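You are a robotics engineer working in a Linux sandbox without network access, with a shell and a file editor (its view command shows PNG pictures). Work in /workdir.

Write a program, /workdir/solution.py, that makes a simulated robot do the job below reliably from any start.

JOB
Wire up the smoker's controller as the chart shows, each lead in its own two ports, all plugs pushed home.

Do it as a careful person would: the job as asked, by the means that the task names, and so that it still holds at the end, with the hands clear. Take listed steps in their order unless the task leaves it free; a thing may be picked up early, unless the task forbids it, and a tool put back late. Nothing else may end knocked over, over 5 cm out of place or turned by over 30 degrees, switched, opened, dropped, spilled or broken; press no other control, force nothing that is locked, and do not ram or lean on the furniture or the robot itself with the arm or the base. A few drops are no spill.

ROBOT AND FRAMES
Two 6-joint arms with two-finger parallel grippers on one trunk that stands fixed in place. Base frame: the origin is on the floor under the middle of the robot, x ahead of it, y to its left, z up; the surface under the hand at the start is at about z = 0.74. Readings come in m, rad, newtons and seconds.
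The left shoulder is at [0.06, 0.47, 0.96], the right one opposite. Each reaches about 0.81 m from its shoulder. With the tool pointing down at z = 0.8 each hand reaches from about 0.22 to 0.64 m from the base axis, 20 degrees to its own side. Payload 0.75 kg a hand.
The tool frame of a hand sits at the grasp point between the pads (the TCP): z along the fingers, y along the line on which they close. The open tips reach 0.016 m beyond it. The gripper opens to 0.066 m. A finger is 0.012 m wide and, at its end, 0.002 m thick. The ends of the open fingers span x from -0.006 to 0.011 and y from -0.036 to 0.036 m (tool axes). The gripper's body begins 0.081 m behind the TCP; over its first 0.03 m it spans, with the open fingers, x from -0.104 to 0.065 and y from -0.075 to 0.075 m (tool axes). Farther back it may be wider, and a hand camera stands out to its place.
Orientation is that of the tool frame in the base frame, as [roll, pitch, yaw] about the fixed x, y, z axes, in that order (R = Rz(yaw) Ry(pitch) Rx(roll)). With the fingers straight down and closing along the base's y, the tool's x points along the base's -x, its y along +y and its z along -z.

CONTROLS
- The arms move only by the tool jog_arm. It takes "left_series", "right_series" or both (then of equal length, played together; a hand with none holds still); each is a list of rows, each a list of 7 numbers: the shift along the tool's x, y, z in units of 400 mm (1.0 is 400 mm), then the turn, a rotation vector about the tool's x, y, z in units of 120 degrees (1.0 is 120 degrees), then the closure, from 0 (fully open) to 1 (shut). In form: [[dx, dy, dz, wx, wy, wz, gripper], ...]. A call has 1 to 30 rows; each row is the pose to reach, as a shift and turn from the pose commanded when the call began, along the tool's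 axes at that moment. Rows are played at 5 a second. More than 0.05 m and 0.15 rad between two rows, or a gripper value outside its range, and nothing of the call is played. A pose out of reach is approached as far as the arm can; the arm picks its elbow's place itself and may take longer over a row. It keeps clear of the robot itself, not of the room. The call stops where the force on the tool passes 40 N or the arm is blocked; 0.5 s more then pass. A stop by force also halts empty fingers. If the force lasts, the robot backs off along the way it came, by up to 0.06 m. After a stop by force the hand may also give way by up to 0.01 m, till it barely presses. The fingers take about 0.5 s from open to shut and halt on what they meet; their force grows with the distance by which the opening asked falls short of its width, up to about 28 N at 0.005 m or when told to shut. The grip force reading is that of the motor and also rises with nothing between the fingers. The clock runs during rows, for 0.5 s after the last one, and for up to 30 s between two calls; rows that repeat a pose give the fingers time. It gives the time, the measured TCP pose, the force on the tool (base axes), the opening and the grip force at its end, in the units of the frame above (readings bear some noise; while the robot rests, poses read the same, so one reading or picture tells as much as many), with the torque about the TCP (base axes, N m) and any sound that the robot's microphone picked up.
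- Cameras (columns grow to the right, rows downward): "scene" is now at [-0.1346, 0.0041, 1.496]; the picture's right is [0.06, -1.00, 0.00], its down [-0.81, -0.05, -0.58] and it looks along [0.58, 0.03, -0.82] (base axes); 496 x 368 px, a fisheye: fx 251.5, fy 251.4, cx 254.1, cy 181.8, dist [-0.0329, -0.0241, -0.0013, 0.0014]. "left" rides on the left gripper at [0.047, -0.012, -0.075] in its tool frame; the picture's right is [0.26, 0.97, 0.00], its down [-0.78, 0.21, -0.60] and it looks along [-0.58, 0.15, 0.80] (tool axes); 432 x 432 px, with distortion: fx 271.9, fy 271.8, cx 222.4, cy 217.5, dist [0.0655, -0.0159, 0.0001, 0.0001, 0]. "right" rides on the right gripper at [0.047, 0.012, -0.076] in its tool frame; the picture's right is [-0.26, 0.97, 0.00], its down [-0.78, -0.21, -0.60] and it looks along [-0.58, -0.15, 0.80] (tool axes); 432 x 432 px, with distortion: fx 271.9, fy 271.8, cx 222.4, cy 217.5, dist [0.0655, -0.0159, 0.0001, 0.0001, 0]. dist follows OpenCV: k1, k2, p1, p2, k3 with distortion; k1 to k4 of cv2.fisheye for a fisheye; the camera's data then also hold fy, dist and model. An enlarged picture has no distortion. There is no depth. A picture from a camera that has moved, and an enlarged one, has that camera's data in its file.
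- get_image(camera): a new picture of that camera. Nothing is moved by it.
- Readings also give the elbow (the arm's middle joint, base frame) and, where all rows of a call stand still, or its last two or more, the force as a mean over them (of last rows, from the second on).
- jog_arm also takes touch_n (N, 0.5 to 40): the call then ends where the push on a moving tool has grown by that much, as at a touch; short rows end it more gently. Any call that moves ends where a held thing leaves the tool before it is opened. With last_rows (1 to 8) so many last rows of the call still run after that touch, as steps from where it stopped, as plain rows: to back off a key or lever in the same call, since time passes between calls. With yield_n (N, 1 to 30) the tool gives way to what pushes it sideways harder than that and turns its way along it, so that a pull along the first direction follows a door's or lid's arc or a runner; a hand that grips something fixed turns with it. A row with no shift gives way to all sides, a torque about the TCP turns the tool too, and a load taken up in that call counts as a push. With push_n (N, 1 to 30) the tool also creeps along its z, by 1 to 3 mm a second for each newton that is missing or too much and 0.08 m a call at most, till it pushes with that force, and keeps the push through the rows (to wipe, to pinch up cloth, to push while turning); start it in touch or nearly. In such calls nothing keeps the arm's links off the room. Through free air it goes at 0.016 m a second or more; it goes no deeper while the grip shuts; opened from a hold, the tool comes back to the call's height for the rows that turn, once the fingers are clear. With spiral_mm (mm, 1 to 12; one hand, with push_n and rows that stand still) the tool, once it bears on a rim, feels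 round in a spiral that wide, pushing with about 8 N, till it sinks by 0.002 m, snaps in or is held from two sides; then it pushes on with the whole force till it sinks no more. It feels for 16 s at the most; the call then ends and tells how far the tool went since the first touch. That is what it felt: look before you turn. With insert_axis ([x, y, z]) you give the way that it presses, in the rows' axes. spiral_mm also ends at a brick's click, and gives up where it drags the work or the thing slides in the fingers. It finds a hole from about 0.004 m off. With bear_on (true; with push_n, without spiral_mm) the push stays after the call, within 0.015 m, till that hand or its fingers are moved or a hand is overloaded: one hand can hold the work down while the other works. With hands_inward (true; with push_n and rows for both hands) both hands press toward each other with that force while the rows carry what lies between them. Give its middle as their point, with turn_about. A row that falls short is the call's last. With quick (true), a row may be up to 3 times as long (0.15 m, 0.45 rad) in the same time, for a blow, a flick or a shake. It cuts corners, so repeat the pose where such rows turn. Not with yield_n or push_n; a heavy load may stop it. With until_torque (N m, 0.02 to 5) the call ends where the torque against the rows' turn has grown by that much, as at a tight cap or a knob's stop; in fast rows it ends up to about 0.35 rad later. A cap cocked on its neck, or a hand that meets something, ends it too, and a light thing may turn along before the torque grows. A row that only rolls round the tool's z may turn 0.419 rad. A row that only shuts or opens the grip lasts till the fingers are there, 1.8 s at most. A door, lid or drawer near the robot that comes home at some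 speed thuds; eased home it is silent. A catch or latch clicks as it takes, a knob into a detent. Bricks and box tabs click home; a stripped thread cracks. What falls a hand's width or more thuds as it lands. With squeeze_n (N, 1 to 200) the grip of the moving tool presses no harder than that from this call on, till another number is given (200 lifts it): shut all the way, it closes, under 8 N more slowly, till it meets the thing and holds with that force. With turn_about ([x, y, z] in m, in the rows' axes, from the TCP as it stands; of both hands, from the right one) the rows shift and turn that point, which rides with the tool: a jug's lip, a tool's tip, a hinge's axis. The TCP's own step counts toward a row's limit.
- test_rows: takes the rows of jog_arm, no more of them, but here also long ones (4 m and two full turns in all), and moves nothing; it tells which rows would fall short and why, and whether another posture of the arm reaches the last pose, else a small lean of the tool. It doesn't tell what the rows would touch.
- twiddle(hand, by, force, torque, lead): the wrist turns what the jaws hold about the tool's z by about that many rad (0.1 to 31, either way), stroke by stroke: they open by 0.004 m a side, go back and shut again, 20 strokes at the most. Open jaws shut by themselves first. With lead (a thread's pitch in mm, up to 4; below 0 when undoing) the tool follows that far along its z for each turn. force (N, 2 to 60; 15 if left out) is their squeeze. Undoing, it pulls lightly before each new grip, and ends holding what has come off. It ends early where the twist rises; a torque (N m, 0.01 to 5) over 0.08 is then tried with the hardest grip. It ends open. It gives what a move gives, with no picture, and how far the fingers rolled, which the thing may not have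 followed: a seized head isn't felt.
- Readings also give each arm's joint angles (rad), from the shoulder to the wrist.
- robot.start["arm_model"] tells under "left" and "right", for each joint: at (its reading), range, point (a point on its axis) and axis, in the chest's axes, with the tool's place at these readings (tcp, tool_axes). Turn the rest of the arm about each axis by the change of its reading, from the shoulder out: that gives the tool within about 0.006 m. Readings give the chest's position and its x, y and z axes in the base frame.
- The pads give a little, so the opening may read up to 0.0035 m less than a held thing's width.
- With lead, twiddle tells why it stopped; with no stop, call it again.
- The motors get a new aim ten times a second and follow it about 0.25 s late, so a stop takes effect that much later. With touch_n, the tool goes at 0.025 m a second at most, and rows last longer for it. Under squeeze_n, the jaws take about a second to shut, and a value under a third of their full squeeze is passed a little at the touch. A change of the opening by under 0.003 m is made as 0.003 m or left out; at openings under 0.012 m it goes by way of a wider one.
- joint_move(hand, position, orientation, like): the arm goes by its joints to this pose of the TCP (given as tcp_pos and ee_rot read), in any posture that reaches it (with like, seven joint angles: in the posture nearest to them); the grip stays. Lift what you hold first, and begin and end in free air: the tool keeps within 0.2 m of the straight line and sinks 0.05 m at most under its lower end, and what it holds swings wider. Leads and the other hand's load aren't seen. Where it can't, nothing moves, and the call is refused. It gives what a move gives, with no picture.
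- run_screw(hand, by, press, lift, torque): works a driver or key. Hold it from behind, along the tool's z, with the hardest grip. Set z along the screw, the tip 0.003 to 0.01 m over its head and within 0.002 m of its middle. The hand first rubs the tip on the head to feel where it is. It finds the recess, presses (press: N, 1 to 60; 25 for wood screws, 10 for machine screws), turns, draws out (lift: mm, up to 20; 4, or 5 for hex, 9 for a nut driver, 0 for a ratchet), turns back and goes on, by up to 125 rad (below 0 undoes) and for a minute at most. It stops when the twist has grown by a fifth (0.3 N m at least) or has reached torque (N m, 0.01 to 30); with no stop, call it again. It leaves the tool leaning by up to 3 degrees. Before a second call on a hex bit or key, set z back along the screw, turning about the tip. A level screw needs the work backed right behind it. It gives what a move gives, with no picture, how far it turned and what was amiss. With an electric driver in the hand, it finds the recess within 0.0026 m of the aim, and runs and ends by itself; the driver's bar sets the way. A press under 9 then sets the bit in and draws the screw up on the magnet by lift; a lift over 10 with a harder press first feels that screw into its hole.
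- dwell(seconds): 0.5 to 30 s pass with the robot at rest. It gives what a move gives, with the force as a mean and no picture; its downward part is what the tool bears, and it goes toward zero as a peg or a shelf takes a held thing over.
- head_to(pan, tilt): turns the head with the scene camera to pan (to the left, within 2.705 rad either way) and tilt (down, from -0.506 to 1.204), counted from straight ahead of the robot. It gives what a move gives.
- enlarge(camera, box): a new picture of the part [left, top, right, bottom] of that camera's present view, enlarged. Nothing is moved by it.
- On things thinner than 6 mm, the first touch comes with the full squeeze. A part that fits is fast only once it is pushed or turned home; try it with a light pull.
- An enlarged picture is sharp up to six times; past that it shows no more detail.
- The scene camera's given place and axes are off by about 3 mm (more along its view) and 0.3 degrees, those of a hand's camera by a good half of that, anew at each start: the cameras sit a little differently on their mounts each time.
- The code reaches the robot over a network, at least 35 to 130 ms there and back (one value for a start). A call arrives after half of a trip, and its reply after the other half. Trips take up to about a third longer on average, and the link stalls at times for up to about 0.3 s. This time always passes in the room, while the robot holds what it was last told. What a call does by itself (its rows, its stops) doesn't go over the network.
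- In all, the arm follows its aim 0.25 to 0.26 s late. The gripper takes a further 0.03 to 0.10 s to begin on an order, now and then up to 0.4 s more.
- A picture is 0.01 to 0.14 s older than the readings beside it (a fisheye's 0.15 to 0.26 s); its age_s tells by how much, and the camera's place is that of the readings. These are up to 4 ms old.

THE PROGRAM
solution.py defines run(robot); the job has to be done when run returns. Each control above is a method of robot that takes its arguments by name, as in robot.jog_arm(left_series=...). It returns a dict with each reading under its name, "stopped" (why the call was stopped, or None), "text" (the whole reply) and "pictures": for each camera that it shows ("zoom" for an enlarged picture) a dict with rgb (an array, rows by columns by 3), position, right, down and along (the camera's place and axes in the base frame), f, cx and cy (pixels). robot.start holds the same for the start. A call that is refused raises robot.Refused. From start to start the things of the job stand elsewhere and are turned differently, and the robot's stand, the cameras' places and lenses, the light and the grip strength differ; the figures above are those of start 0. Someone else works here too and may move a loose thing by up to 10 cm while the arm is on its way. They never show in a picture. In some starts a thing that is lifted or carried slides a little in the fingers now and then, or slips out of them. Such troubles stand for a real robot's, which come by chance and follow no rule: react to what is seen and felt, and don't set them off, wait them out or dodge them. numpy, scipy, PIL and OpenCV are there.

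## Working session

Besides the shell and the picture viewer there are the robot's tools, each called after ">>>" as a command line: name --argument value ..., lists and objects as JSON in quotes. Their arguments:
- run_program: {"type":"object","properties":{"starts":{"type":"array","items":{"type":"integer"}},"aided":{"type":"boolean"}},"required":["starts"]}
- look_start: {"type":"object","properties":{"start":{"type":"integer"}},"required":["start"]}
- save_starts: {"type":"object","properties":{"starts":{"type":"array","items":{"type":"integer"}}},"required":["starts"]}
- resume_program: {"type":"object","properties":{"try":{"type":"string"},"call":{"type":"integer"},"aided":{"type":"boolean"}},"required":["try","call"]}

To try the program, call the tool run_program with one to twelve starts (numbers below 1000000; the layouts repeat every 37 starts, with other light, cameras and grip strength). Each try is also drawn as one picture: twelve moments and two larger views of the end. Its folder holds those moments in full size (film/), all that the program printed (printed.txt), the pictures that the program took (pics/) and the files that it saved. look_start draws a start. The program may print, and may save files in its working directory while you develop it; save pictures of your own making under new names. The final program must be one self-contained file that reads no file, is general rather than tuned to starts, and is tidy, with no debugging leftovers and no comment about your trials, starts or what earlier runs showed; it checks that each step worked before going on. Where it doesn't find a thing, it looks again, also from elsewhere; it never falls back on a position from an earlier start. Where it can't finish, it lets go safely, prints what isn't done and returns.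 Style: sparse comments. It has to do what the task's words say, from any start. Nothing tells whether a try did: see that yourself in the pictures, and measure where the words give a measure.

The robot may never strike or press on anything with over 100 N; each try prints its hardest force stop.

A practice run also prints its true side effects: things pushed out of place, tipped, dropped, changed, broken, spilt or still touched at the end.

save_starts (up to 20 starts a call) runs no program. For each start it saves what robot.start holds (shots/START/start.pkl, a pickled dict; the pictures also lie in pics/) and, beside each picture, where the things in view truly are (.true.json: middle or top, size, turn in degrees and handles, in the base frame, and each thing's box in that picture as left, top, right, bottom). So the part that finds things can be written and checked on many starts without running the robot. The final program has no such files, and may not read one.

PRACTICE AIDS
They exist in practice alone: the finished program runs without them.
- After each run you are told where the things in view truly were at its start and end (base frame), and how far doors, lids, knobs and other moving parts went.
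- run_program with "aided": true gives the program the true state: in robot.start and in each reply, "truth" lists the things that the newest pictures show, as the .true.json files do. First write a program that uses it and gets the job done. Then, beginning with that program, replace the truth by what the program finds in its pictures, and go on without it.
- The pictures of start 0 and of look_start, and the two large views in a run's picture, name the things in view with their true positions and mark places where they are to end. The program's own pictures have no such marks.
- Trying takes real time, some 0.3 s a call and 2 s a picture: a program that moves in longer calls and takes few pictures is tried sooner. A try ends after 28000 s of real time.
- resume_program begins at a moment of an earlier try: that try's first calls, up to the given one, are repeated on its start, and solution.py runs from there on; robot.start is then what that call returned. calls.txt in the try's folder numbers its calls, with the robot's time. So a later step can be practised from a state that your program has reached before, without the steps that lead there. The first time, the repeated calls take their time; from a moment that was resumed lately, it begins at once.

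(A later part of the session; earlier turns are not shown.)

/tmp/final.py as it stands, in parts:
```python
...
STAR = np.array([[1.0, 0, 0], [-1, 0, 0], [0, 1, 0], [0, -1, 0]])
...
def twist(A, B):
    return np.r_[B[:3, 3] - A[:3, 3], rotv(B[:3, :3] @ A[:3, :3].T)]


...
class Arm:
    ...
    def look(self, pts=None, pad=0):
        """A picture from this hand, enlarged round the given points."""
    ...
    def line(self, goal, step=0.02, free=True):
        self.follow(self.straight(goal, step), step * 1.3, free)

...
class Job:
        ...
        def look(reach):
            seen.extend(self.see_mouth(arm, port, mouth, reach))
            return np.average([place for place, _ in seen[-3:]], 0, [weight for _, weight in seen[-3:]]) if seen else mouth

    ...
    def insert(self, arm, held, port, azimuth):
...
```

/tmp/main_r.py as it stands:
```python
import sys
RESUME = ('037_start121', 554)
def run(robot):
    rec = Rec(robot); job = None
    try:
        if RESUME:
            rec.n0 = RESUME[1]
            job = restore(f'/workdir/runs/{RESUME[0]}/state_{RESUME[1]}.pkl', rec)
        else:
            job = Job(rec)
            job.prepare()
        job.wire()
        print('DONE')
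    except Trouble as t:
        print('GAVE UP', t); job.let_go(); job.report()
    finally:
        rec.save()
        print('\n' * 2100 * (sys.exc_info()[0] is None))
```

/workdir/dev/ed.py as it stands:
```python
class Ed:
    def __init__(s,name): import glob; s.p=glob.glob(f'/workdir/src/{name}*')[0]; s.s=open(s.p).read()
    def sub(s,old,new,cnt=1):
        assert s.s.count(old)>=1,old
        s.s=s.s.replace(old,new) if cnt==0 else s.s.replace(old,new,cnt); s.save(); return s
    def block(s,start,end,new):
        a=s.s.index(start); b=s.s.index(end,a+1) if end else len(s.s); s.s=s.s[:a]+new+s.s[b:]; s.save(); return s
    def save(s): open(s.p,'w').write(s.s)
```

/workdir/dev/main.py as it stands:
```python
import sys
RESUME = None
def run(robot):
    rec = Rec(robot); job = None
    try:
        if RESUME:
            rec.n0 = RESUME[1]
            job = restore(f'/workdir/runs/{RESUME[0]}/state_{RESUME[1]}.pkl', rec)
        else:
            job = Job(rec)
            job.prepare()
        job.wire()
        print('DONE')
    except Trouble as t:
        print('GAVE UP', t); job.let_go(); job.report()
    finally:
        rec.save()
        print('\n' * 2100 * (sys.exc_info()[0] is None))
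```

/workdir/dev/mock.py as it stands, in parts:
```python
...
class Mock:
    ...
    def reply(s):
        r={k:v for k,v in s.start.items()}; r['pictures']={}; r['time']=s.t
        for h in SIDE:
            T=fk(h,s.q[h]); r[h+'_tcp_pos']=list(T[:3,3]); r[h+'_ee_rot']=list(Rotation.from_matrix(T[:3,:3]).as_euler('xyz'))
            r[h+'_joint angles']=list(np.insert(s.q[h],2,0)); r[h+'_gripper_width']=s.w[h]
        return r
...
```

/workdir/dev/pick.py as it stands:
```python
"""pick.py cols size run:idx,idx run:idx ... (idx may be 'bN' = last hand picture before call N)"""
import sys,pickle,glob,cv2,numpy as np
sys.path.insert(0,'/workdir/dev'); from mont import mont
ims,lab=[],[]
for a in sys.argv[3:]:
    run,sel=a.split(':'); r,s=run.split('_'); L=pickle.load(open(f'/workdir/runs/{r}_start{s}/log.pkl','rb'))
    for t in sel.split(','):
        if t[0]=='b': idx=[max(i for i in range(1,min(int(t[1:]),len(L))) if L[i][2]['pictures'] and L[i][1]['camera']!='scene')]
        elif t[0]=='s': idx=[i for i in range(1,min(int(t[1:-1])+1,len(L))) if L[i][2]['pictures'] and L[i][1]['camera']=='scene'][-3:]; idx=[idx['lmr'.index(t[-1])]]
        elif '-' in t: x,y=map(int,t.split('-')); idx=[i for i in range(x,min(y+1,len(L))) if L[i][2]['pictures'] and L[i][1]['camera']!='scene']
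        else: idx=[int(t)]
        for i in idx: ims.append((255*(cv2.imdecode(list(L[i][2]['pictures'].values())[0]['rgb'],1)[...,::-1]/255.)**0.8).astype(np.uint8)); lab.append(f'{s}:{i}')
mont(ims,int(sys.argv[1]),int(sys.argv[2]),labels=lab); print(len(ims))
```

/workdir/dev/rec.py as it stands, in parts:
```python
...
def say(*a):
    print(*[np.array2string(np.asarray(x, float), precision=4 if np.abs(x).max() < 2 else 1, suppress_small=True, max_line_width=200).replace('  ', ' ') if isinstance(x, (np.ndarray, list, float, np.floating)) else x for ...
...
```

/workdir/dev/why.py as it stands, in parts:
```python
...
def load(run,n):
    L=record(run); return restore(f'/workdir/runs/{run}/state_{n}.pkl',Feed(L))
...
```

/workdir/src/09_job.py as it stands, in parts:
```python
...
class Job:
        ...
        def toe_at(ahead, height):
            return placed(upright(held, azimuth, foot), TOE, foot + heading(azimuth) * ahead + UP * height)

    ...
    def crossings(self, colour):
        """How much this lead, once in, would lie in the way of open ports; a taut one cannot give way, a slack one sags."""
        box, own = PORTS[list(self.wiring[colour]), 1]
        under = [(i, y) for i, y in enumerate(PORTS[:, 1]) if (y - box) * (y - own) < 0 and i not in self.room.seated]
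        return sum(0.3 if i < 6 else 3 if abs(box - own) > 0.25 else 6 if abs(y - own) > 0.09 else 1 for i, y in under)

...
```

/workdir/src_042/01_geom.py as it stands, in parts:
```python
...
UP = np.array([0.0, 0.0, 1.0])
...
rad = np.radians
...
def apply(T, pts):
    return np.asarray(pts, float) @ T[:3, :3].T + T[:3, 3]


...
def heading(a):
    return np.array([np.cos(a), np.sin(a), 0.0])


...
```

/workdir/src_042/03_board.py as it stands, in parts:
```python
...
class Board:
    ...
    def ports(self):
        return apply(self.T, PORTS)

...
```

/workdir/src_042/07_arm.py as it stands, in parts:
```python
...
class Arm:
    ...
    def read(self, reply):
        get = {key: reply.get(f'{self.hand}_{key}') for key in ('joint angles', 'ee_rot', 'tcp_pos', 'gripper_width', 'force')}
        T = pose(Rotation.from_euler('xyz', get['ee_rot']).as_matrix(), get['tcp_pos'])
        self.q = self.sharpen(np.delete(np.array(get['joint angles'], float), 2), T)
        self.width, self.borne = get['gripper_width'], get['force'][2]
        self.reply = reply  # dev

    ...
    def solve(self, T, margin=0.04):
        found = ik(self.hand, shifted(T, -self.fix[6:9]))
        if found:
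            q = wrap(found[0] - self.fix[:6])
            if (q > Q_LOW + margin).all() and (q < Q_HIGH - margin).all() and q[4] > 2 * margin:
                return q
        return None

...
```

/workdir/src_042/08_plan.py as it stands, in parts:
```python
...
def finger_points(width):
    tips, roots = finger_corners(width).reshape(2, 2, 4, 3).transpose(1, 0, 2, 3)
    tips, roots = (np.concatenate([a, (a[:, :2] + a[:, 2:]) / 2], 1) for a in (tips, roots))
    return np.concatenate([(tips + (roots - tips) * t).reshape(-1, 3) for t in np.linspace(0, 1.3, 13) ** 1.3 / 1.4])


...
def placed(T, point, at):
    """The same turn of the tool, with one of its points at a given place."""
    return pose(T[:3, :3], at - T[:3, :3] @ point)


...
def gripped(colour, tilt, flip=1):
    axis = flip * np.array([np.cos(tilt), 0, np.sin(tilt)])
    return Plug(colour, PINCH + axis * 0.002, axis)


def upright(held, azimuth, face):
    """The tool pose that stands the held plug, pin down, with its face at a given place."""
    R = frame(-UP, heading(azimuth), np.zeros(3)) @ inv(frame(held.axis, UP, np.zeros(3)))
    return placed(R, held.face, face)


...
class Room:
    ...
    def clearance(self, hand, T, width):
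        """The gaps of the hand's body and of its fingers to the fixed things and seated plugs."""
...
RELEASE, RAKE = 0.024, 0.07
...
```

```bash
cd /workdir; cat dev/mock.py | head -60; cat dev/why.py; cat dev/build.sh
```

```text
"""Kinematic stand-in for the robot, for smoke tests only."""
import pickle, sys, os, numpy as np
exec(open('/workdir/dev/load.py').read())
class Refused(Exception): pass
class Mock:
    Refused=Refused
    def __init__(s, start=0):
        s.start=pickle.load(open(f'/workdir/shots/{start}/start.pkl','rb')); s.L=pickle.load(open(f'/workdir/runs/011_start{start}/log.pkl','rb'))
        s.q={h:np.delete(np.array(s.start[h+'_joint angles']),2) for h in SIDE}; s.t=0; s.w={h:0.066 for h in SIDE}; s.k=0
        s.V=[View(l['pic']) for l in s.L]; s.mount={h:inv(fk(h,s.q[h]))@View(s.start['pictures'][h]).T for h in SIDE}
    def reply(s):
        r={k:v for k,v in s.start.items()}; r['pictures']={}; r['time']=s.t
        for h in SIDE:
            T=fk(h,s.q[h]); r[h+'_tcp_pos']=list(T[:3,3]); r[h+'_ee_rot']=list(Rotation.from_matrix(T[:3,:3]).as_euler('xyz'))
            r[h+'_joint angles']=list(np.insert(s.q[h],2,0)); r[h+'_gripper_width']=s.w[h]
        return r
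    def head_to(s,**k): return s.reply()
    def dwell(s,**k): return s.reply()
    def test_rows(s,**k): return dict(text='ok')
    def jog_arm(s,**k):
        for h in SIDE:
            rows=k.get(h+'_series')
            if rows is None: continue
            assert 1<=len(rows)<=30
            T0=fk(h,s.q[h]); P=T0
            for r in rows:
                T=T0@pose(rotm(np.array(r[3:6])*2.0944),np.array(r[:3])*0.4)
                if np.linalg.norm((T-P)[:3,3])>0.05 or np.linalg.norm(rotv(T[:3,:3]@P[:3,:3].T))>0.15: raise Refused('step')
                P=T; c=ik(h,T)
                if c: s.q[h]=min(c,key=lambda a:np.abs(a-s.q[h]).sum())
                s.w[h]=0.066*(1-r[6]); s.t+=0.2
        return s.reply()
    def render(s,camera,box=None):
        p=dict(s.L[0]['pic'] if camera=='scene' else s.start['pictures'][camera])
        if camera!='scene':
            T=fk(camera,s.q[camera])@s.mount[camera]; p.update(position=T[:3,3],right=T[:3,0],down=T[:3,1],along=T[:3,2])
        n=496 if camera=='scene' else 432
        if box:
            xy=View(p).sights(np.reshape(box,(2,2)))[:,:2]; f=n/np.abs(xy[1]-xy[0]).max()
            p=dict(p,f=f,fy=f,cx=n/2-xy.mean(0)[0]*f,cy=n/2-xy.mean(0)[1]*f,dist=None,model=None,rgb=np.zeros((n,n,3),np.uint8))
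        elif camera=='scene': return p
        v=View(p); uv=np.dstack(np.meshgrid(np.arange(n),np.arange(n))).astype(float)
        if camera=='scene': P=v.on_plane(uv,0.78)
        else:
            B=spot_board(s.V[0])[1] if not hasattr(s,'B') else s.B; s.B=B
            P=v.on_plane(uv,LYING)
            for z,bl in ((BOX_TOP,BOXES),(UNIT_TOP,[UNIT])):
                Q=v.on_plane(uv,z); m=sum(within(apply(inv(B),Q),b,0.004) for b in bl)>0; P[m]=Q[m]
        return dict(p,rgb=np.uint8(mosaic(s.V,P)[0]))
    def get_image(s,camera): return dict(stopped=None,text='',pictures={camera:s.render(camera)})
    def enlarge(s,camera,box): return dict(stopped=None,text='',pictures={'zoom':s.render(camera,box)})
if __name__=='__main__':
    import runpy; os.chdir('/tmp'); m=Mock(int(sys.argv[1]) if sys.argv[1:] else 0); runpy.run_path('/workdir/solution.py')['run'](m); print('mock ok',m.t)
import sys
exec(open('/workdir/dev/load.py').read())
def load(run,n):
    L=record(run); return restore(f'/workdir/runs/{run}/state_{n}.pkl',Feed(L))
def table(job,plug,tilts=(40,20,0,-20,-35),yaws=(0,15,-15,30,-30,45,-45),op=0.024):
    P=Planner(job)
    print('plug local',job.board.local(plug.centre))
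    for arm in P.arms:
        for flip in (1,-1):
            for t in tilts:
                row=[]
                for y in yaws:
                    T=grip_pose(plug,rad(t),rad(y),flip)
                    s=strain(arm,T)+strain(arm,shifted(T,UP*0.08))
                    opening = 2 * (RADIUS / np.cos(rad(y)) + 0.005 * abs(np.tan(rad(y))) + 0.004)
                    b,f=job.room.clearance(arm.hand,T,opening)
                    row.append('     --      ' if s>=NEVER else f'{s:4.1f}/{b*1000:3.0f}/{f*1000:3.0f} ')
                if any('/' in r for r in row): print(arm.hand[0],f'{flip:2d} {t:3d}',*row)
if __name__=='__main__':
    job=load('025_start19',445); job.strands={}
    for p in (Plug('orange',[0.455,-0.034,LYING],heading(rad(90)),0.9),Plug('orange',[0.466,-0.367,LYING],heading(rad(-84)),0.9)): table(job,p)
    job=load('025_start20',427); job.strands={}
    for p in (Plug('red',[0.204,0.297,LYING],heading(rad(90)),0.9),Plug('red',[0.204,-0.033,LYING],heading(rad(-90)),0.9)): table(job,p)
#!/bin/bash
cd /workdir; cat src/0*.py dev/rec.py "$@" > solution.py; python3 -m py_compile solution.py && echo built
```

```bash
cd /workdir; cat > /tmp/c1.py <<'E'
exec(open('/workdir/dev/why.py').read().split("if __name__")[0])
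job=load('042_start157',570)
arm=job.arms['left']
print(job.room.seated)
for tilt in (40,32,24):
  for az in (0,20,30,40,-20,-40):
    held=gripped('orange',rad(tilt)); foot=job.board.ports[6]; a=rad(az)
    f=lambda x,h: placed(upright(held,a,foot),TOE,foot+heading(a)*x+UP*h)
    print(tilt,az,[np.round(np.array(job.room.clearance('left',f(x,0.004),RELEASE))*1000,1).tolist() for x in (0.014,0.011,0.008)],[arm.solve(f(x,h),0.01) is not None for x,h in ((-0.014,0),(0.014,0))], 'low', np.round(apply(f(0,0),finger_points(RELEASE))[:,2].min()-foot[2],4))
for c in job.wiring:
    job.room.seated={}; print(c,job.wiring[c],job.crossings(c))
E
python3 /tmp/c1.py
```

```text
{4: 'green', 11: 'green', 8: 'yellow', 3: 'yellow', 2: 'purple', 9: 'purple', 0: 'red', 7: 'red', 5: 'blue', 10: 'blue', 1: 'orange', 6: 'orange'}
40 0 [[65.2, 4.0], [67.5, 4.0], [69.9, 4.0]] [True, True] low 0.0
40 20 [[43.4, 2.9], [45.6, 3.5], [47.8, 3.0]] [True, True] low 0.0
40 30 [[29.6, -1.0], [31.2, 0.0], [33.0, 0.5]] [True, True] low 0.0
40 40 [[20.9, -4.5], [21.5, -5.0], [22.4, -2.9]] [False, False] low 0.0
40 -20 [[48.9, 4.0], [50.8, 4.0], [52.8, 4.0]] [True, True] low 0.0
40 -40 [[39.3, 4.0], [40.4, 4.0], [41.6, 4.0]] [True, True] low 0.0
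32 0 [[64.4, 4.0], [66.8, 4.0], [66.8, 4.0]] [True, True] low 0.0
32 20 [[41.9, 1.7], [44.1, 2.6], [46.4, 2.8]] [True, True] low 0.0
32 30 [[25.8, 0.0], [28.1, -0.7], [30.5, -0.5]] [False, False] low 0.0
32 40 [[11.5, -5.2], [13.2, -3.8], [15.2, -3.4]] [False, False] low 0.0
32 -20 [[44.3, 4.0], [46.7, 4.0], [49.1, 4.0]] [True, True] low 0.0
32 -40 [[30.8, 4.0], [32.5, 4.0], [34.4, 4.0]] [True, True] low 0.0
24 0 [[51.9, 4.0], [51.9, 4.0], [51.9, 4.0]] [True, True] low 0.0
24 20 [[40.3, 2.1], [42.4, 2.8], [44.6, 3.7]] [True, True] low 0.0
24 30 [[24.3, -1.7], [26.7, -1.3], [29.1, 0.1]] [False, False] low 0.0
24 40 [[7.8, -5.1], [10.6, -3.9], [13.4, -5.2]] [False, False] low 0.0
24 -20 [[41.2, 4.0], [44.0, 4.0], [46.8, 4.0]] [True, True] low 0.0
24 -40 [[24.0, 4.0], [26.5, 4.0], [29.0, 4.0]] [False, False] low 0.0
orange [1, 6] 0.3
red [0, 7] 3.6
yellow [3, 8] 8
purple [2, 9] 8
blue [5, 10] 3.6
green [4, 11] 0.3
```

```bash
cd /workdir; grep -h "orange':" runs/042_*/printed.txt | sed 's/.*} //' ; grep -h options runs/042_start157/printed.txt runs/042_start153/printed.txt runs/042_start168/printed.txt| grep pur | grep ora; sed "s/^RESUME = None/RESUME = ('042_start157', 535); STOP = 640/" dev/main.py > /tmp/main_r.py; dev/build.sh /tmp/main_r.py
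```

```text
[0.01 0.01 0.01 0.014 0.014 0.01 ] [0.   0.   0.   0.1738 0.   0.  ]
[0.01 0.01 0.01 0.014 0.014 0.01 ] [0.   0.   0.   0.1747 0.   0.  ]
[0.01 0.01 0.01 0.014 0.014 0.01 ] [0.   0.   0.   0.1821 0.   0.  ]
[0.01 0.01 0.01 0.014 0.014 0.01 ] [0.   0.   0.   0.1429 0.   0.  ]
[0.01 0.01 0.01 0.014 0.014 0.01 ] [0.   0.   0.   0.1615 0.   0.  ]
[0.01 0.01 0.01 0.014 0.014 0.01 ] [0.   0.   0.4692 0.   0.   0.  ]
[0.01 0.01 0.01 0.014 0.014 0.01 ] [0.   0.   0.   0.1025 0.   0.  ]
[0.01 0.01 0.01 0.014 0.014 0.01 ] [0.   0.   0.   0.0879 0.   0.  ]
[0.01 0.01 0.01 0.014 0.014 0.01 ] [0.   0.   0.   0.1815 0.   0.  ]
[0.01 0.01 0.01 0.014 0.014 0.01 ] [0. 4.5 0. 0.1 0. 0. ]
[0.01 0.01 0.01 0.014 0.014 0.01 ] [0.   0.   0.   0.0582 0.   0.  ]
[0.01 0.01 0.01 0.014 0.014 0.01 ] [0.   0.   0.   0.0895 0.   0.  ]
options red:7.3 ora:17.5 yel:16.1 gre:0.9 blu:24.4 pur:5.5
options red:7.3 ora:25.8 yel:4.5 gre:-8.7 blu:21.1 pur:5.5
options red:7.4 ora:11.4 yel:3.5 blu:15.6 pur:5.6
options red:7.3 ora:25.8 yel:-7.2 blu:15.6 pur:4.7
options red:7.3 ora:11.3 blu:15.3 pur:4.7
options red:3.7 ora:7.0 blu:7.1 pur:-5.9
options red:7.0 ora:14.5 yel:16.4 gre:1.1 blu:14.2 pur:3.8
options red:7.1 ora:16.2 yel:6.2 gre:-8.4 blu:6.2 pur:3.8
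options red:7.0 ora:13.7 yel:5.1 blu:0.7 pur:3.8
options red:7.0 ora:27.0 yel:3.8 blu:-8.4 pur:3.8
options red:7.0 ora:12.5 yel:2.8 pur:3.8
options red:7.0 ora:15.8 yel:-8.3 pur:3.0
options red:7.1 ora:13.9 pur:3.0
options red:3.7 ora:3.4 pur:-6.4
options ora:14.1 yel:15.0 gre:6.6 blu:12.3 pur:3.8
options red:5.8 ora:13.3 yel:17.7 gre:6.5 blu:12.3 pur:3.8
options red:7.4 ora:6.1 yel:10.9 gre:4.7 blu:4.7 pur:-8.7
built
```

>>> resume_program --try "042_start157" --call 535

```text
start 157: the program ran to its end; ended at 845 s after 65 calls; force stops 0; side effects: none; picture: runs/043_start157/film.png
truly, at the start (base frame, m): red lead middle [0.354, 0.153, 0.743]; red plug middle [0.373, 0.318, 0.747], turned -3.0 degrees; red plug middle [0.334, -0.011, 0.747], turned 0.0 degrees; orange lead middle [0.448, -0.258, 0.744]; orange plug middle [0.466, -0.092, 0.747], turned 0.0 degrees; purple lead middle [0.304, 0.211, 0.743]; purple plug middle [0.336, 0.373, 0.747], turned -1.0 degrees; purple plug middle [0.272, 0.048, 0.747], turned -8.0 degrees; yellow lead middle [0.42, 0.231, 0.743]; yellow plug middle [0.427, 0.399, 0.747], turned 8.0 degrees; yellow plug middle [0.413, 0.063, 0.747], turned 1.0 degrees; green lead middle [0.298, -0.262, 0.743]; green plug middle [0.292, -0.094, 0.747], turned 6.0 degrees; green plug middle [0.302, -0.43, 0.747], turned 9.0 degrees; blue lead middle [0.444, -0.344, 0.743]; blue plug middle [0.459, -0.179, 0.747], turned -3.0 degrees
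truly, at the end (base frame, m): red lead middle [0.513, 0.143, 0.847]; red plug middle [0.516, 0.013, 0.814], turned 10.0 degrees; red plug middle [0.503, 0.269, 0.797], turned -152.0 degrees; orange lead middle [0.494, 0.14, 0.842]; purple lead middle [0.516, 0.042, 0.832]; purple plug middle [0.516, -0.057, 0.814], turned -47.0 degrees; purple plug middle [0.503, 0.12, 0.797], turned -156.0 degrees; yellow lead middle [0.537, -0.118, 0.877]; yellow plug middle [0.516, -0.023, 0.812], turned -23.0 degrees; yellow plug middle [0.503, -0.2, 0.795], turned 173.0 degrees; green lead middle [0.503, -0.227, 0.84]; green plug middle [0.503, -0.275, 0.795], turned -34.0 degrees; green plug middle [0.516, -0.128, 0.812], turned -147.0 degrees; blue lead middle [0.505, -0.231, 0.841]; blue plug middle [0.503, -0.347, 0.798], turned 164.0 degrees
 [-0.1 1.4 16.9] 
  push 15 [ 0.6751 -0.0826 -1.7414] [ 2.2 -1.7 23.4] 
  push 19 [ 0.7624 -0.1997 -1.8391] [-2.4 3.2 27.8] 
 stands 0.6 [-0.3481 -0.3072 0.169 ]
 seated True [-0.3481 -0.3072 0.169 ] [-0.0096 -0.0107 -0.9999]
MARK 597 t 843
inspect 1:0.74/-0.0 0:0.76/-0.6 2:0.74/-0.5 6:0.70/-0.9 7:0.76/-0.5 8:0.87/-0.6 9:0.83/-0.7 10:0.77/-1.2 11:0.82/-0.5 3:0.79/-0.3 5:0.63/0.8 4:0.69/-0.1
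DONE
```

```bash
cd /workdir; grep -v '^$' runs/043_start157/printed.txt | tail -42; python3 dev/pick.py 4 400 043_157:28-62
```

```text
MARK 535 t 766
inspect 1:0.84/-0.2 0:0.76/-0.6 2:0.74/-0.4 7:0.77/-0.4 8:0.87/-0.6 9:0.82/-0.7 10:0.79/-1.5 11:0.82/-0.5 3:0.79/-0.3 5:0.64/0.8 4:0.69/-0.1
survey ora0:0.261/0.212/-156/0.90
options ora:-8.9
MOVE 541 left orange [0.2608 0.212 ] port 6 [40. 0. 0. 0.] 1 
 sight 2 0.8875 [0.2615 0.2117 0.7472] [-0.9329 -0.3597 -0.017 ]
 sight 2 0.8875 [0.2615 0.2118 0.7477] [-0.9331 -0.3591 -0.0163]
 sight 3 0.8812 [0.2613 0.2118 0.7478] [-0.9332 -0.359 -0.0169]
 down [40. 0. 0.] 0.034 [0.6497 0.1452 1.3289] [-7.3 5.7 6.1]
 in hand 7 0.5625 [ 3.7 0.6 13.8] [-1.1 38.2] 0.0136
 bring 0.13 0.5 24
 in hand 1 0.7562 [ 3.4 0.7 14.4] [-0.8 38.9] 0.0136
 ring 0.96 [-0.2521 0.3167 -0.017 ]
 ring 0.922 [ 0.3401 0.0913 -0.124 ]
 in hand 1 0.7438 [ 3.4 0.7 14.4] [-1. 38.4] 0.0136
 dab [0. 0.] [ 1.1141 -0.1585 -1.1708]
  push 7 [0.7 0. 4.4] [ 2.7 -4.9 12. ] 
  push 11 [0.5713 0.0359 1.2533] [-2.8 3.6 19.4] 
  push 15 [ 0.7158 -0.0944 1.1603] [-4.9 6.9 26.1] 
 in hand 1 0.7562 [ 3.5 0.6 13.9] [-0.4 38. ] 0.0136
  push 12 [ 0.058 -0.1115 1.686 ] [-1.1 3.4 20.8] 
  push 16 [ 0.3126 -0.2517 1.3934] [ 0.2 -4.4 27.1] 
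  push 20 [0.3532 0.0546 0.1767] [-5.  8.7 30.1] snap
 stands 0.7312 [-0.1 -0.4 2.8]
  comb -0.012 -0.001 [ 0.2 -0.4 2.8] [-10.3 12.  5.9] 
  comb 0.014 -0.001 [-2.3 -2.6 2.9] [-13.3 13.6  6.9] 
  comb 0.014 0.013 [ 0.4375 -0.7061 -1.2154] [ 0.8 -1.3 -7.2] 
  comb 0 0.013 [-0.5203 1.2428 -1.685 ] [ 10.8 -14.4 -8. ] 
 stands 0.7688 [-0.4 -0.5 3. ]
  push 11 [ 0.5785 -0.0561 -1.5407] [-0.1 1.4 16.9] 
  push 15 [ 0.6751 -0.0826 -1.7414] [ 2.2 -1.7 23.4] 
  push 19 [ 0.7624 -0.1997 -1.8391] [-2.4 3.2 27.8] 
 stands 0.6 [-0.3481 -0.3072 0.169 ]
 seated True [-0.3481 -0.3072 0.169 ] [-0.0096 -0.0107 -0.9999]
MARK 597 t 843
inspect 1:0.74/-0.0 0:0.76/-0.6 2:0.74/-0.5 6:0.70/-0.9 7:0.76/-0.5 8:0.87/-0.6 9:0.83/-0.7 10:0.77/-1.2 11:0.82/-0.5 3:0.79/-0.3 5:0.63/0.8 4:0.69/-0.1
DONE
8
```

View /workdir/pics/m.png

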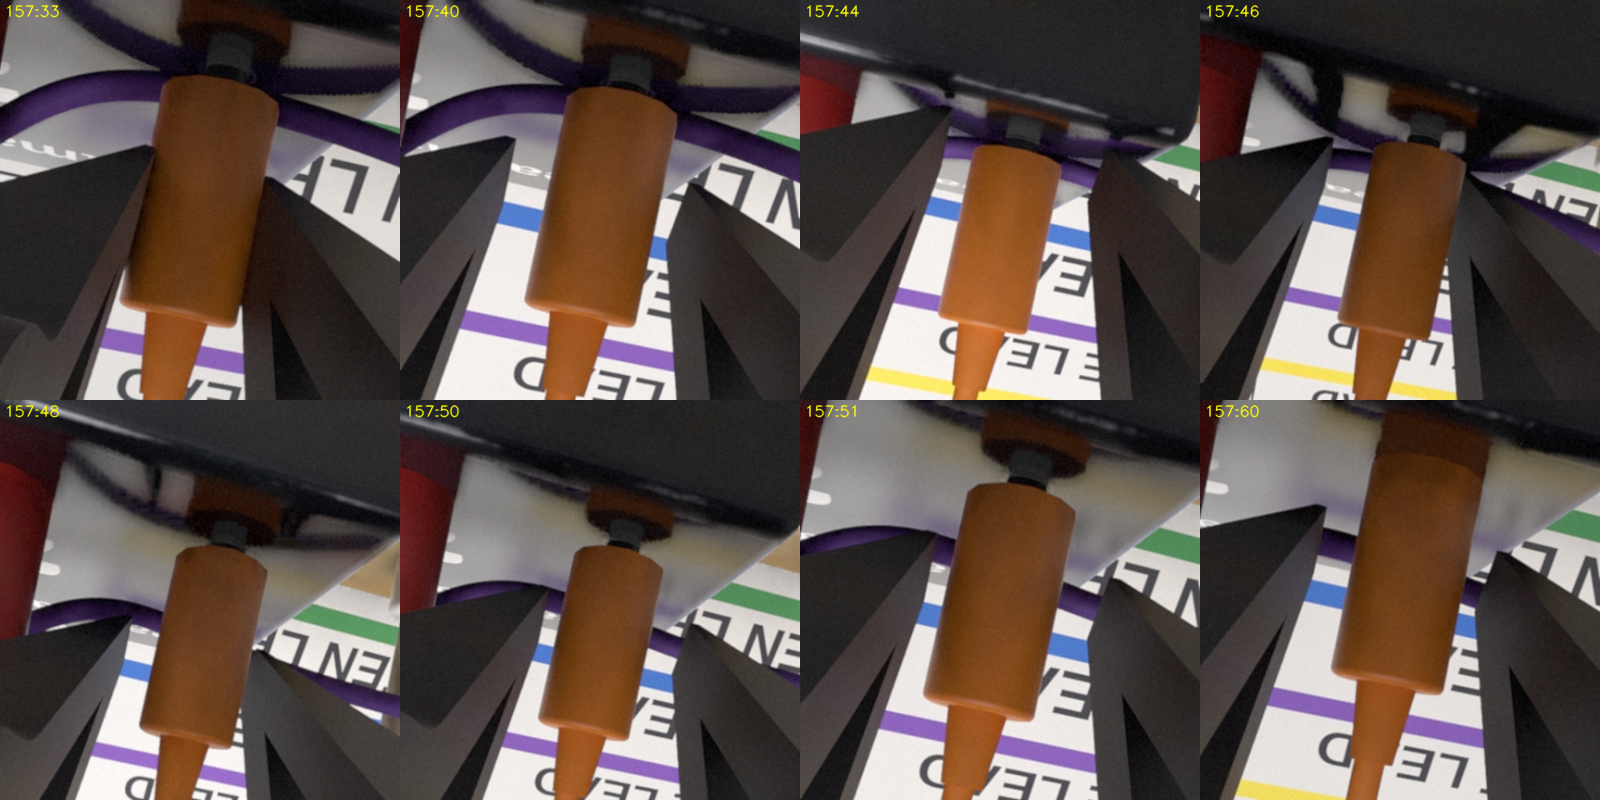

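>>> resume_program --try "042_start157" --call 535

```text
start 157: the program ran to its end; ended at 838 s after 59 calls; force stops 0; side effects: none; picture: runs/044_start157/film.png
truly, at the start (base frame, m): red lead middle [0.354, 0.153, 0.743]; red plug middle [0.373, 0.318, 0.747], turned -3.0 degrees; red plug middle [0.334, -0.011, 0.747], turned 0.0 degrees; orange lead middle [0.448, -0.258, 0.744]; orange plug middle [0.466, -0.092, 0.747], turned 0.0 degrees; purple lead middle [0.304, 0.211, 0.743]; purple plug middle [0.336, 0.373, 0.747], turned -1.0 degrees; purple plug middle [0.272, 0.048, 0.747], turned -8.0 degrees; yellow lead middle [0.42, 0.231, 0.743]; yellow plug middle [0.427, 0.399, 0.747], turned 8.0 degrees; yellow plug middle [0.413, 0.063, 0.747], turned 1.0 degrees; green lead middle [0.298, -0.262, 0.743]; green plug middle [0.292, -0.094, 0.747], turned 6.0 degrees; green plug middle [0.302, -0.43, 0.747], turned 9.0 degrees; blue lead middle [0.444, -0.344, 0.743]; blue plug middle [0.459, -0.179, 0.747], turned -3.0 degrees
truly, at the end (base frame, m): red lead middle [0.513, 0.143, 0.847]; red plug middle [0.503, 0.269, 0.797], turned -152.0 degrees; orange lead middle [0.496, 0.139, 0.843]; orange plug middle [0.503, 0.195, 0.797], turned -143.0 degrees; purple lead middle [0.516, 0.042, 0.832]; purple plug middle [0.503, 0.12, 0.797], turned -156.0 degrees; yellow lead middle [0.537, -0.118, 0.877]; yellow plug middle [0.503, -0.2, 0.795], turned 173.0 degrees; green lead middle [0.503, -0.227, 0.84]; green plug middle [0.503, -0.275, 0.795], turned -34.0 degrees; green plug middle [0.516, -0.128, 0.812], turned -147.0 degrees; blue lead middle [0.505, -0.231, 0.841]; blue plug middle [0.503, -0.347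, 0.798], turned 164.0 degrees
  push 11 [3.4 0.1 2.6] [ 8.2 -8.5 15.2] 
  push 15 [3.4 0.1 2.4] [ 3.3 -3.8 25.7] 
  push 19 [ 3.3 -0.  2.2] [-5.4 9.1 30.3] 
 stands 0.6312 [ 0.358 -0.0534 -0.4889]
 seated True [ 0.358 -0.0534 -0.4889] [-0.0003 0.002 -1.  ]
MARK 591 t 836
inspect 1:0.62/-3.6 0:0.77/-0.7 2:0.74/-0.6 6:0.70/-0.5 7:0.76/0.1 8:0.87/-0.6 9:0.83/-0.7 10:0.76/-1.2 11:0.82/-0.5 3:0.80/-0.3 5:0.62/0.8 4:0.69/-0.1
DONE
```

>>> resume_program --try "042_start157" --call 535

```text
start 157: the program ran to its end; ended at 844 s after 66 calls; force stops 0; side effects: none; picture: runs/045_start157/film.png
truly, at the start (base frame, m): red lead middle [0.354, 0.153, 0.743]; red plug middle [0.373, 0.318, 0.747], turned -3.0 degrees; red plug middle [0.334, -0.011, 0.747], turned 0.0 degrees; orange lead middle [0.448, -0.258, 0.744]; orange plug middle [0.466, -0.092, 0.747], turned 0.0 degrees; purple lead middle [0.304, 0.211, 0.743]; purple plug middle [0.336, 0.373, 0.747], turned -1.0 degrees; purple plug middle [0.272, 0.048, 0.747], turned -8.0 degrees; yellow lead middle [0.42, 0.231, 0.743]; yellow plug middle [0.427, 0.399, 0.747], turned 8.0 degrees; yellow plug middle [0.413, 0.063, 0.747], turned 1.0 degrees; green lead middle [0.298, -0.262, 0.743]; green plug middle [0.292, -0.094, 0.747], turned 6.0 degrees; green plug middle [0.302, -0.43, 0.747], turned 9.0 degrees; blue lead middle [0.444, -0.344, 0.743]; blue plug middle [0.459, -0.179, 0.747], turned -3.0 degrees
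truly, at the end (base frame, m): red lead middle [0.513, 0.143, 0.846]; red plug middle [0.503, 0.269, 0.797], turned -152.0 degrees; orange lead middle [0.496, 0.138, 0.842]; orange plug middle [0.503, 0.195, 0.797], turned -143.0 degrees; purple lead middle [0.516, 0.043, 0.832]; purple plug middle [0.503, 0.12, 0.797], turned -156.0 degrees; yellow lead middle [0.537, -0.118, 0.877]; yellow plug middle [0.503, -0.2, 0.795], turned 173.0 degrees; green lead middle [0.503, -0.227, 0.84]; green plug middle [0.503, -0.275, 0.795], turned -34.0 degrees; green plug middle [0.516, -0.128, 0.812], turned -147.0 degrees; blue lead middle [0.505, -0.231, 0.841]; blue plug middle [0.503, -0.347, 0.798], turned 164.0 degrees
2. -0.3 -0.2] [ 4.8 -1.9 17.2] 
  push 15 [ 2.2 -0.4 -0.3] [-3.4 5.1 25.4] 
  push 19 [ 2.4 -0.4 -0.4] [ 2.2 -1.7 30.8] 
 stands 0.5813 [ 0.4733 -0.0434 -0.2025]
 seated True [ 0.4733 -0.0434 -0.2025] [-0.0102 0.0002 -0.9999]
MARK 598 t 842
inspect 1:0.69/-0.0 0:0.76/-0.5 2:0.74/-0.5 6:0.70/-0.6 7:0.78/-0.0 8:0.87/-0.6 9:0.82/-0.7 10:0.78/-1.4 11:0.82/-0.5 3:0.79/-0.3 5:0.62/0.8 4:0.69/-0.1
DONE
```

```bash
cd /workdir; for r in 044 045; do grep -v '^$' runs/${r}_start157/printed.txt | grep -A30 "dab" | grep -v "push 1[26]\|in hand"; done
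```

```text
 dab [0. 0.] [ 0.7695 -0.0813 -1.758 ]
  push 7 [ 0.7 -0.1 4.1] [-3.5 1.3 13.8] 
  push 11 [0.7602 0.0136 1.8812] [-8.1 8.6 20.5] 
  push 15 [1.1956 0.0276 0.5957] [-8.6 9.8 28.1] snap
 stands 0.8125 [-0.6 -0.6 3.2]
  comb -0.012 -0.001 [ 0.4 -0.4 2.5] [-9.5 11.9 7.1] 
  comb 0.014 -0.001 [ 0.5 -2.5 2.7] [-8.  7.3 6.9] 
  comb 0.014 0.013 [ 0.6 -0.3 -3.8] [ 10.1 -14.  -8.8] 
  comb 0 0.013 [ 0.6 -0.9 -3.9] [ 10.6 -13.5 -8.4] 
 stands 0.7312 [ 1.1 -0.4 2.7]
  push 11 [3.4 0.1 2.6] [ 8.2 -8.5 15.2] 
  push 15 [3.4 0.1 2.4] [ 3.3 -3.8 25.7] 
  push 19 [ 3.3 -0.  2.2] [-5.4 9.1 30.3] 
 stands 0.6312 [ 0.358 -0.0534 -0.4889]
 seated True [ 0.358 -0.0534 -0.4889] [-0.0003 0.002 -1.  ]
MARK 591 t 836
inspect 1:0.62/-3.6 0:0.77/-0.7 2:0.74/-0.6 6:0.70/-0.5 7:0.76/0.1 8:0.87/-0.6 9:0.83/-0.7 10:0.76/-1.2 11:0.82/-0.5 3:0.80/-0.3 5:0.62/0.8 4:0.69/-0.1
DONE
 dab [0. 0.] [-0.3132 -1.4913 -0.6651]
  push 7 [0.8 0.5 6.3] [ 1.5 -0.9 11.8] 
  push 11 [0.8 0.6 3.6] [-0.5 5.2 16.8] 
  push 15 [0.8694 0.4602 1.5942] [-4.  7.8 23. ] 
  push 20 [0.288 0.2565 0.744 ] [ 1.3 -2. 28.6] snap
 stands 0.725 [-0.6 -0.1 2.4]
  comb -0.012 -0.001 [ 0.3 -1.  2.5] [-12.2 13.4  8. ] 
  comb 0.014 -0.001 [-7.7 -5.9 2.5] [-22.2 18.9 10.4] 
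  comb 0.014 0.013 [-2.  0.5 -5.5] [ 7.5 -10.5 -8.1] 
  comb 0 0.013 [-1.5 -0.1 -6.3] [ 10.1 -14.5 -7.8] 
 stands 0.7063 [ 0.6 -0.4 3.3]
  push 11 [ 2. -0.3 -0.2] [ 4.8 -1.9 17.2] 
  push 15 [ 2.2 -0.4 -0.3] [-3.4 5.1 25.4] 
  push 19 [ 2.4 -0.4 -0.4] [ 2.2 -1.7 30.8] 
 stands 0.5813 [ 0.4733 -0.0434 -0.2025]
 seated True [ 0.4733 -0.0434 -0.2025] [-0.0102 0.0002 -0.9999]
MARK 598 t 842
inspect 1:0.69/-0.0 0:0.76/-0.5 2:0.74/-0.5 6:0.70/-0.6 7:0.78/-0.0 8:0.87/-0.6 9:0.82/-0.7 10:0.78/-1.4 11:0.82/-0.5 3:0.79/-0.3 5:0.62/0.8 4:0.69/-0.1
DONE
```

```bash
cd /workdir; sed -n '/def comb/,/def insert/p' src/09_job.py; python3 dev/pick.py 4 400 045_157:36-64
```

```text
    def comb(self, arm, held, azimuth, foot):
        """Slide the open fingers along the lid past a standing plug, to draw a cable from under it."""
        def toe_at(ahead, height):
            return placed(upright(held, azimuth, foot), TOE, foot + heading(azimuth) * ahead + UP * height)

        far = next((x for x in (0.014, 0.011) if self.room.clearance(arm.hand, toe_at(x, 0.004), RELEASE)[1] > 0.001), 0.008)
        arm.line(toe_at(-0.014, 0.01))
        arm.line(toe_at(-0.014, 0.002))
        for ahead, height in ((-0.012, -0.001), (far, -0.001), (far, 0.013), (0, 0.013)):
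            arm.line(toe_at(ahead, height), 0.005, free=False)
            say('  comb', ahead, height, twist(toe_at(ahead, height), arm.T)[:3] * 1000, arm.reply[arm.hand + '_force'], arm.heard)
            arm.look(foot + 0.03 * STAR + UP * 0.01, 10)  # dev

    def insert(self, arm, held, port, azimuth):
7
```

View /workdir/pics/m.png

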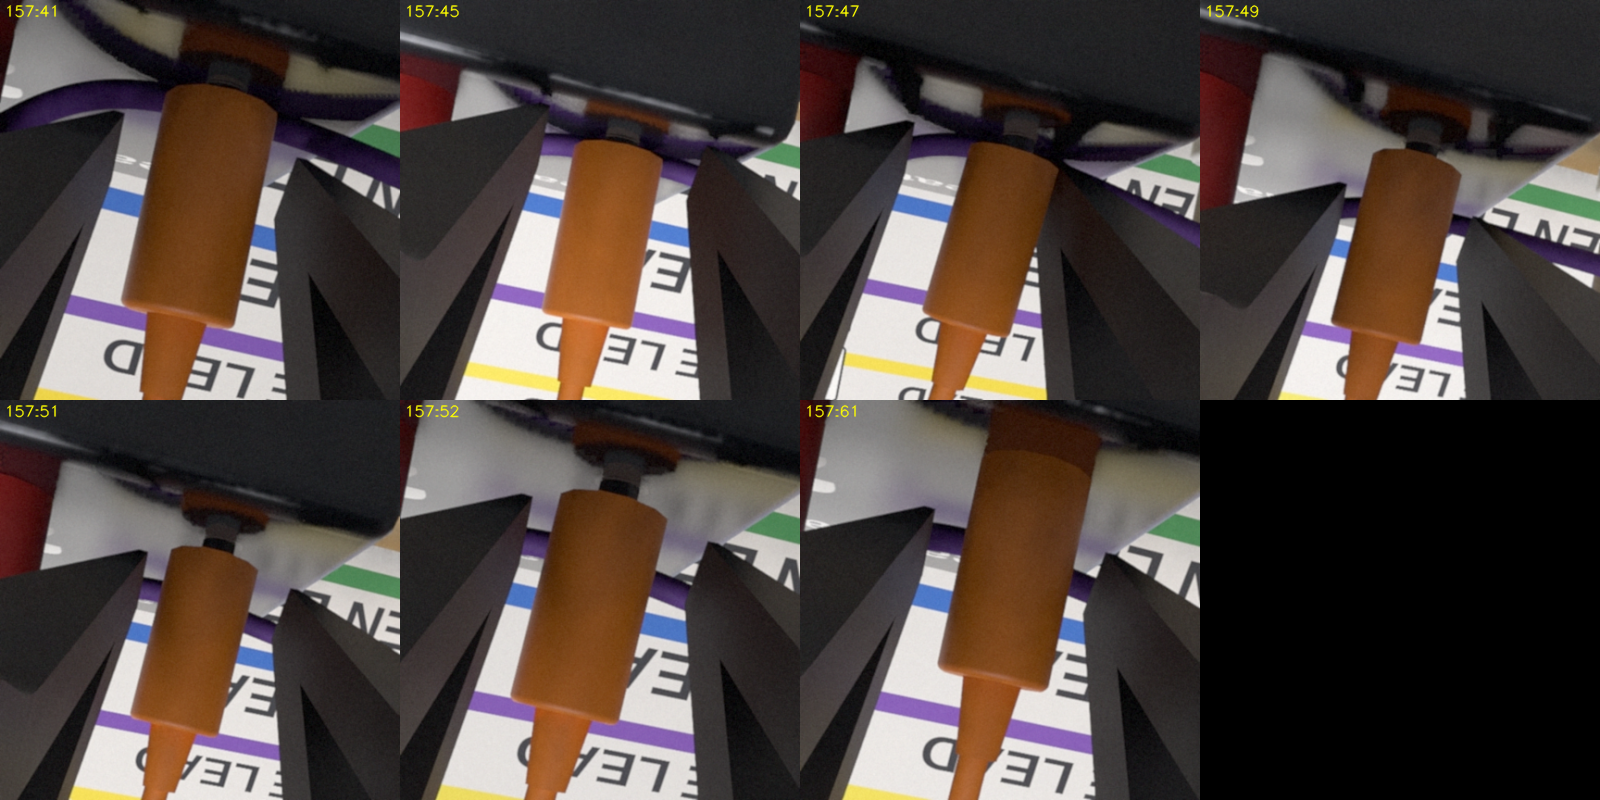

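```bash
cd /workdir; python3 - <<'E'
import sys; sys.path.insert(0,'dev')
from ed import Ed
e=Ed('09')
e.block("        arm.line(toe_at(-0.014, 0.01))","    def insert(self",'''        arm.line(toe_at(-0.014, 0.01))
        arm.line(toe_at(-0.014, 0.003))
        arm.line(toe_at(-0.012, -0.001), 0.005, free=False)
        lid = apply(arm.T, TOE)[2] - foot[2] - 0.001
        for ahead, height in ((0, lid), (far, lid), (far, 0.014), (0, 0.014)):
            arm.line(toe_at(ahead, height), 0.005, free=False)
            say('  comb', ahead, height, twist(toe_at(ahead, height), arm.T)[:3] * 1000, arm.reply[arm.hand + '_force'], arm.heard)
            arm.look(foot + 0.03 * STAR + UP * 0.01, 10)  # dev

''')
E
sed "s/^RESUME = None/RESUME = ('042_start157', 535); STOP = 640/" dev/main.py > /tmp/main_r.py; dev/build.sh dev/main.py; rm -rf src_046; cp -r src src_046; python3 dev/final.py /tmp/final_check.py; grep -n "say(\|# dev" /tmp/final_check.py | head
```

```text
built
2015 lines; longest [128, 128, 128, 129, 129, 131, 131, 133, 133, 133, 136, 138]
```

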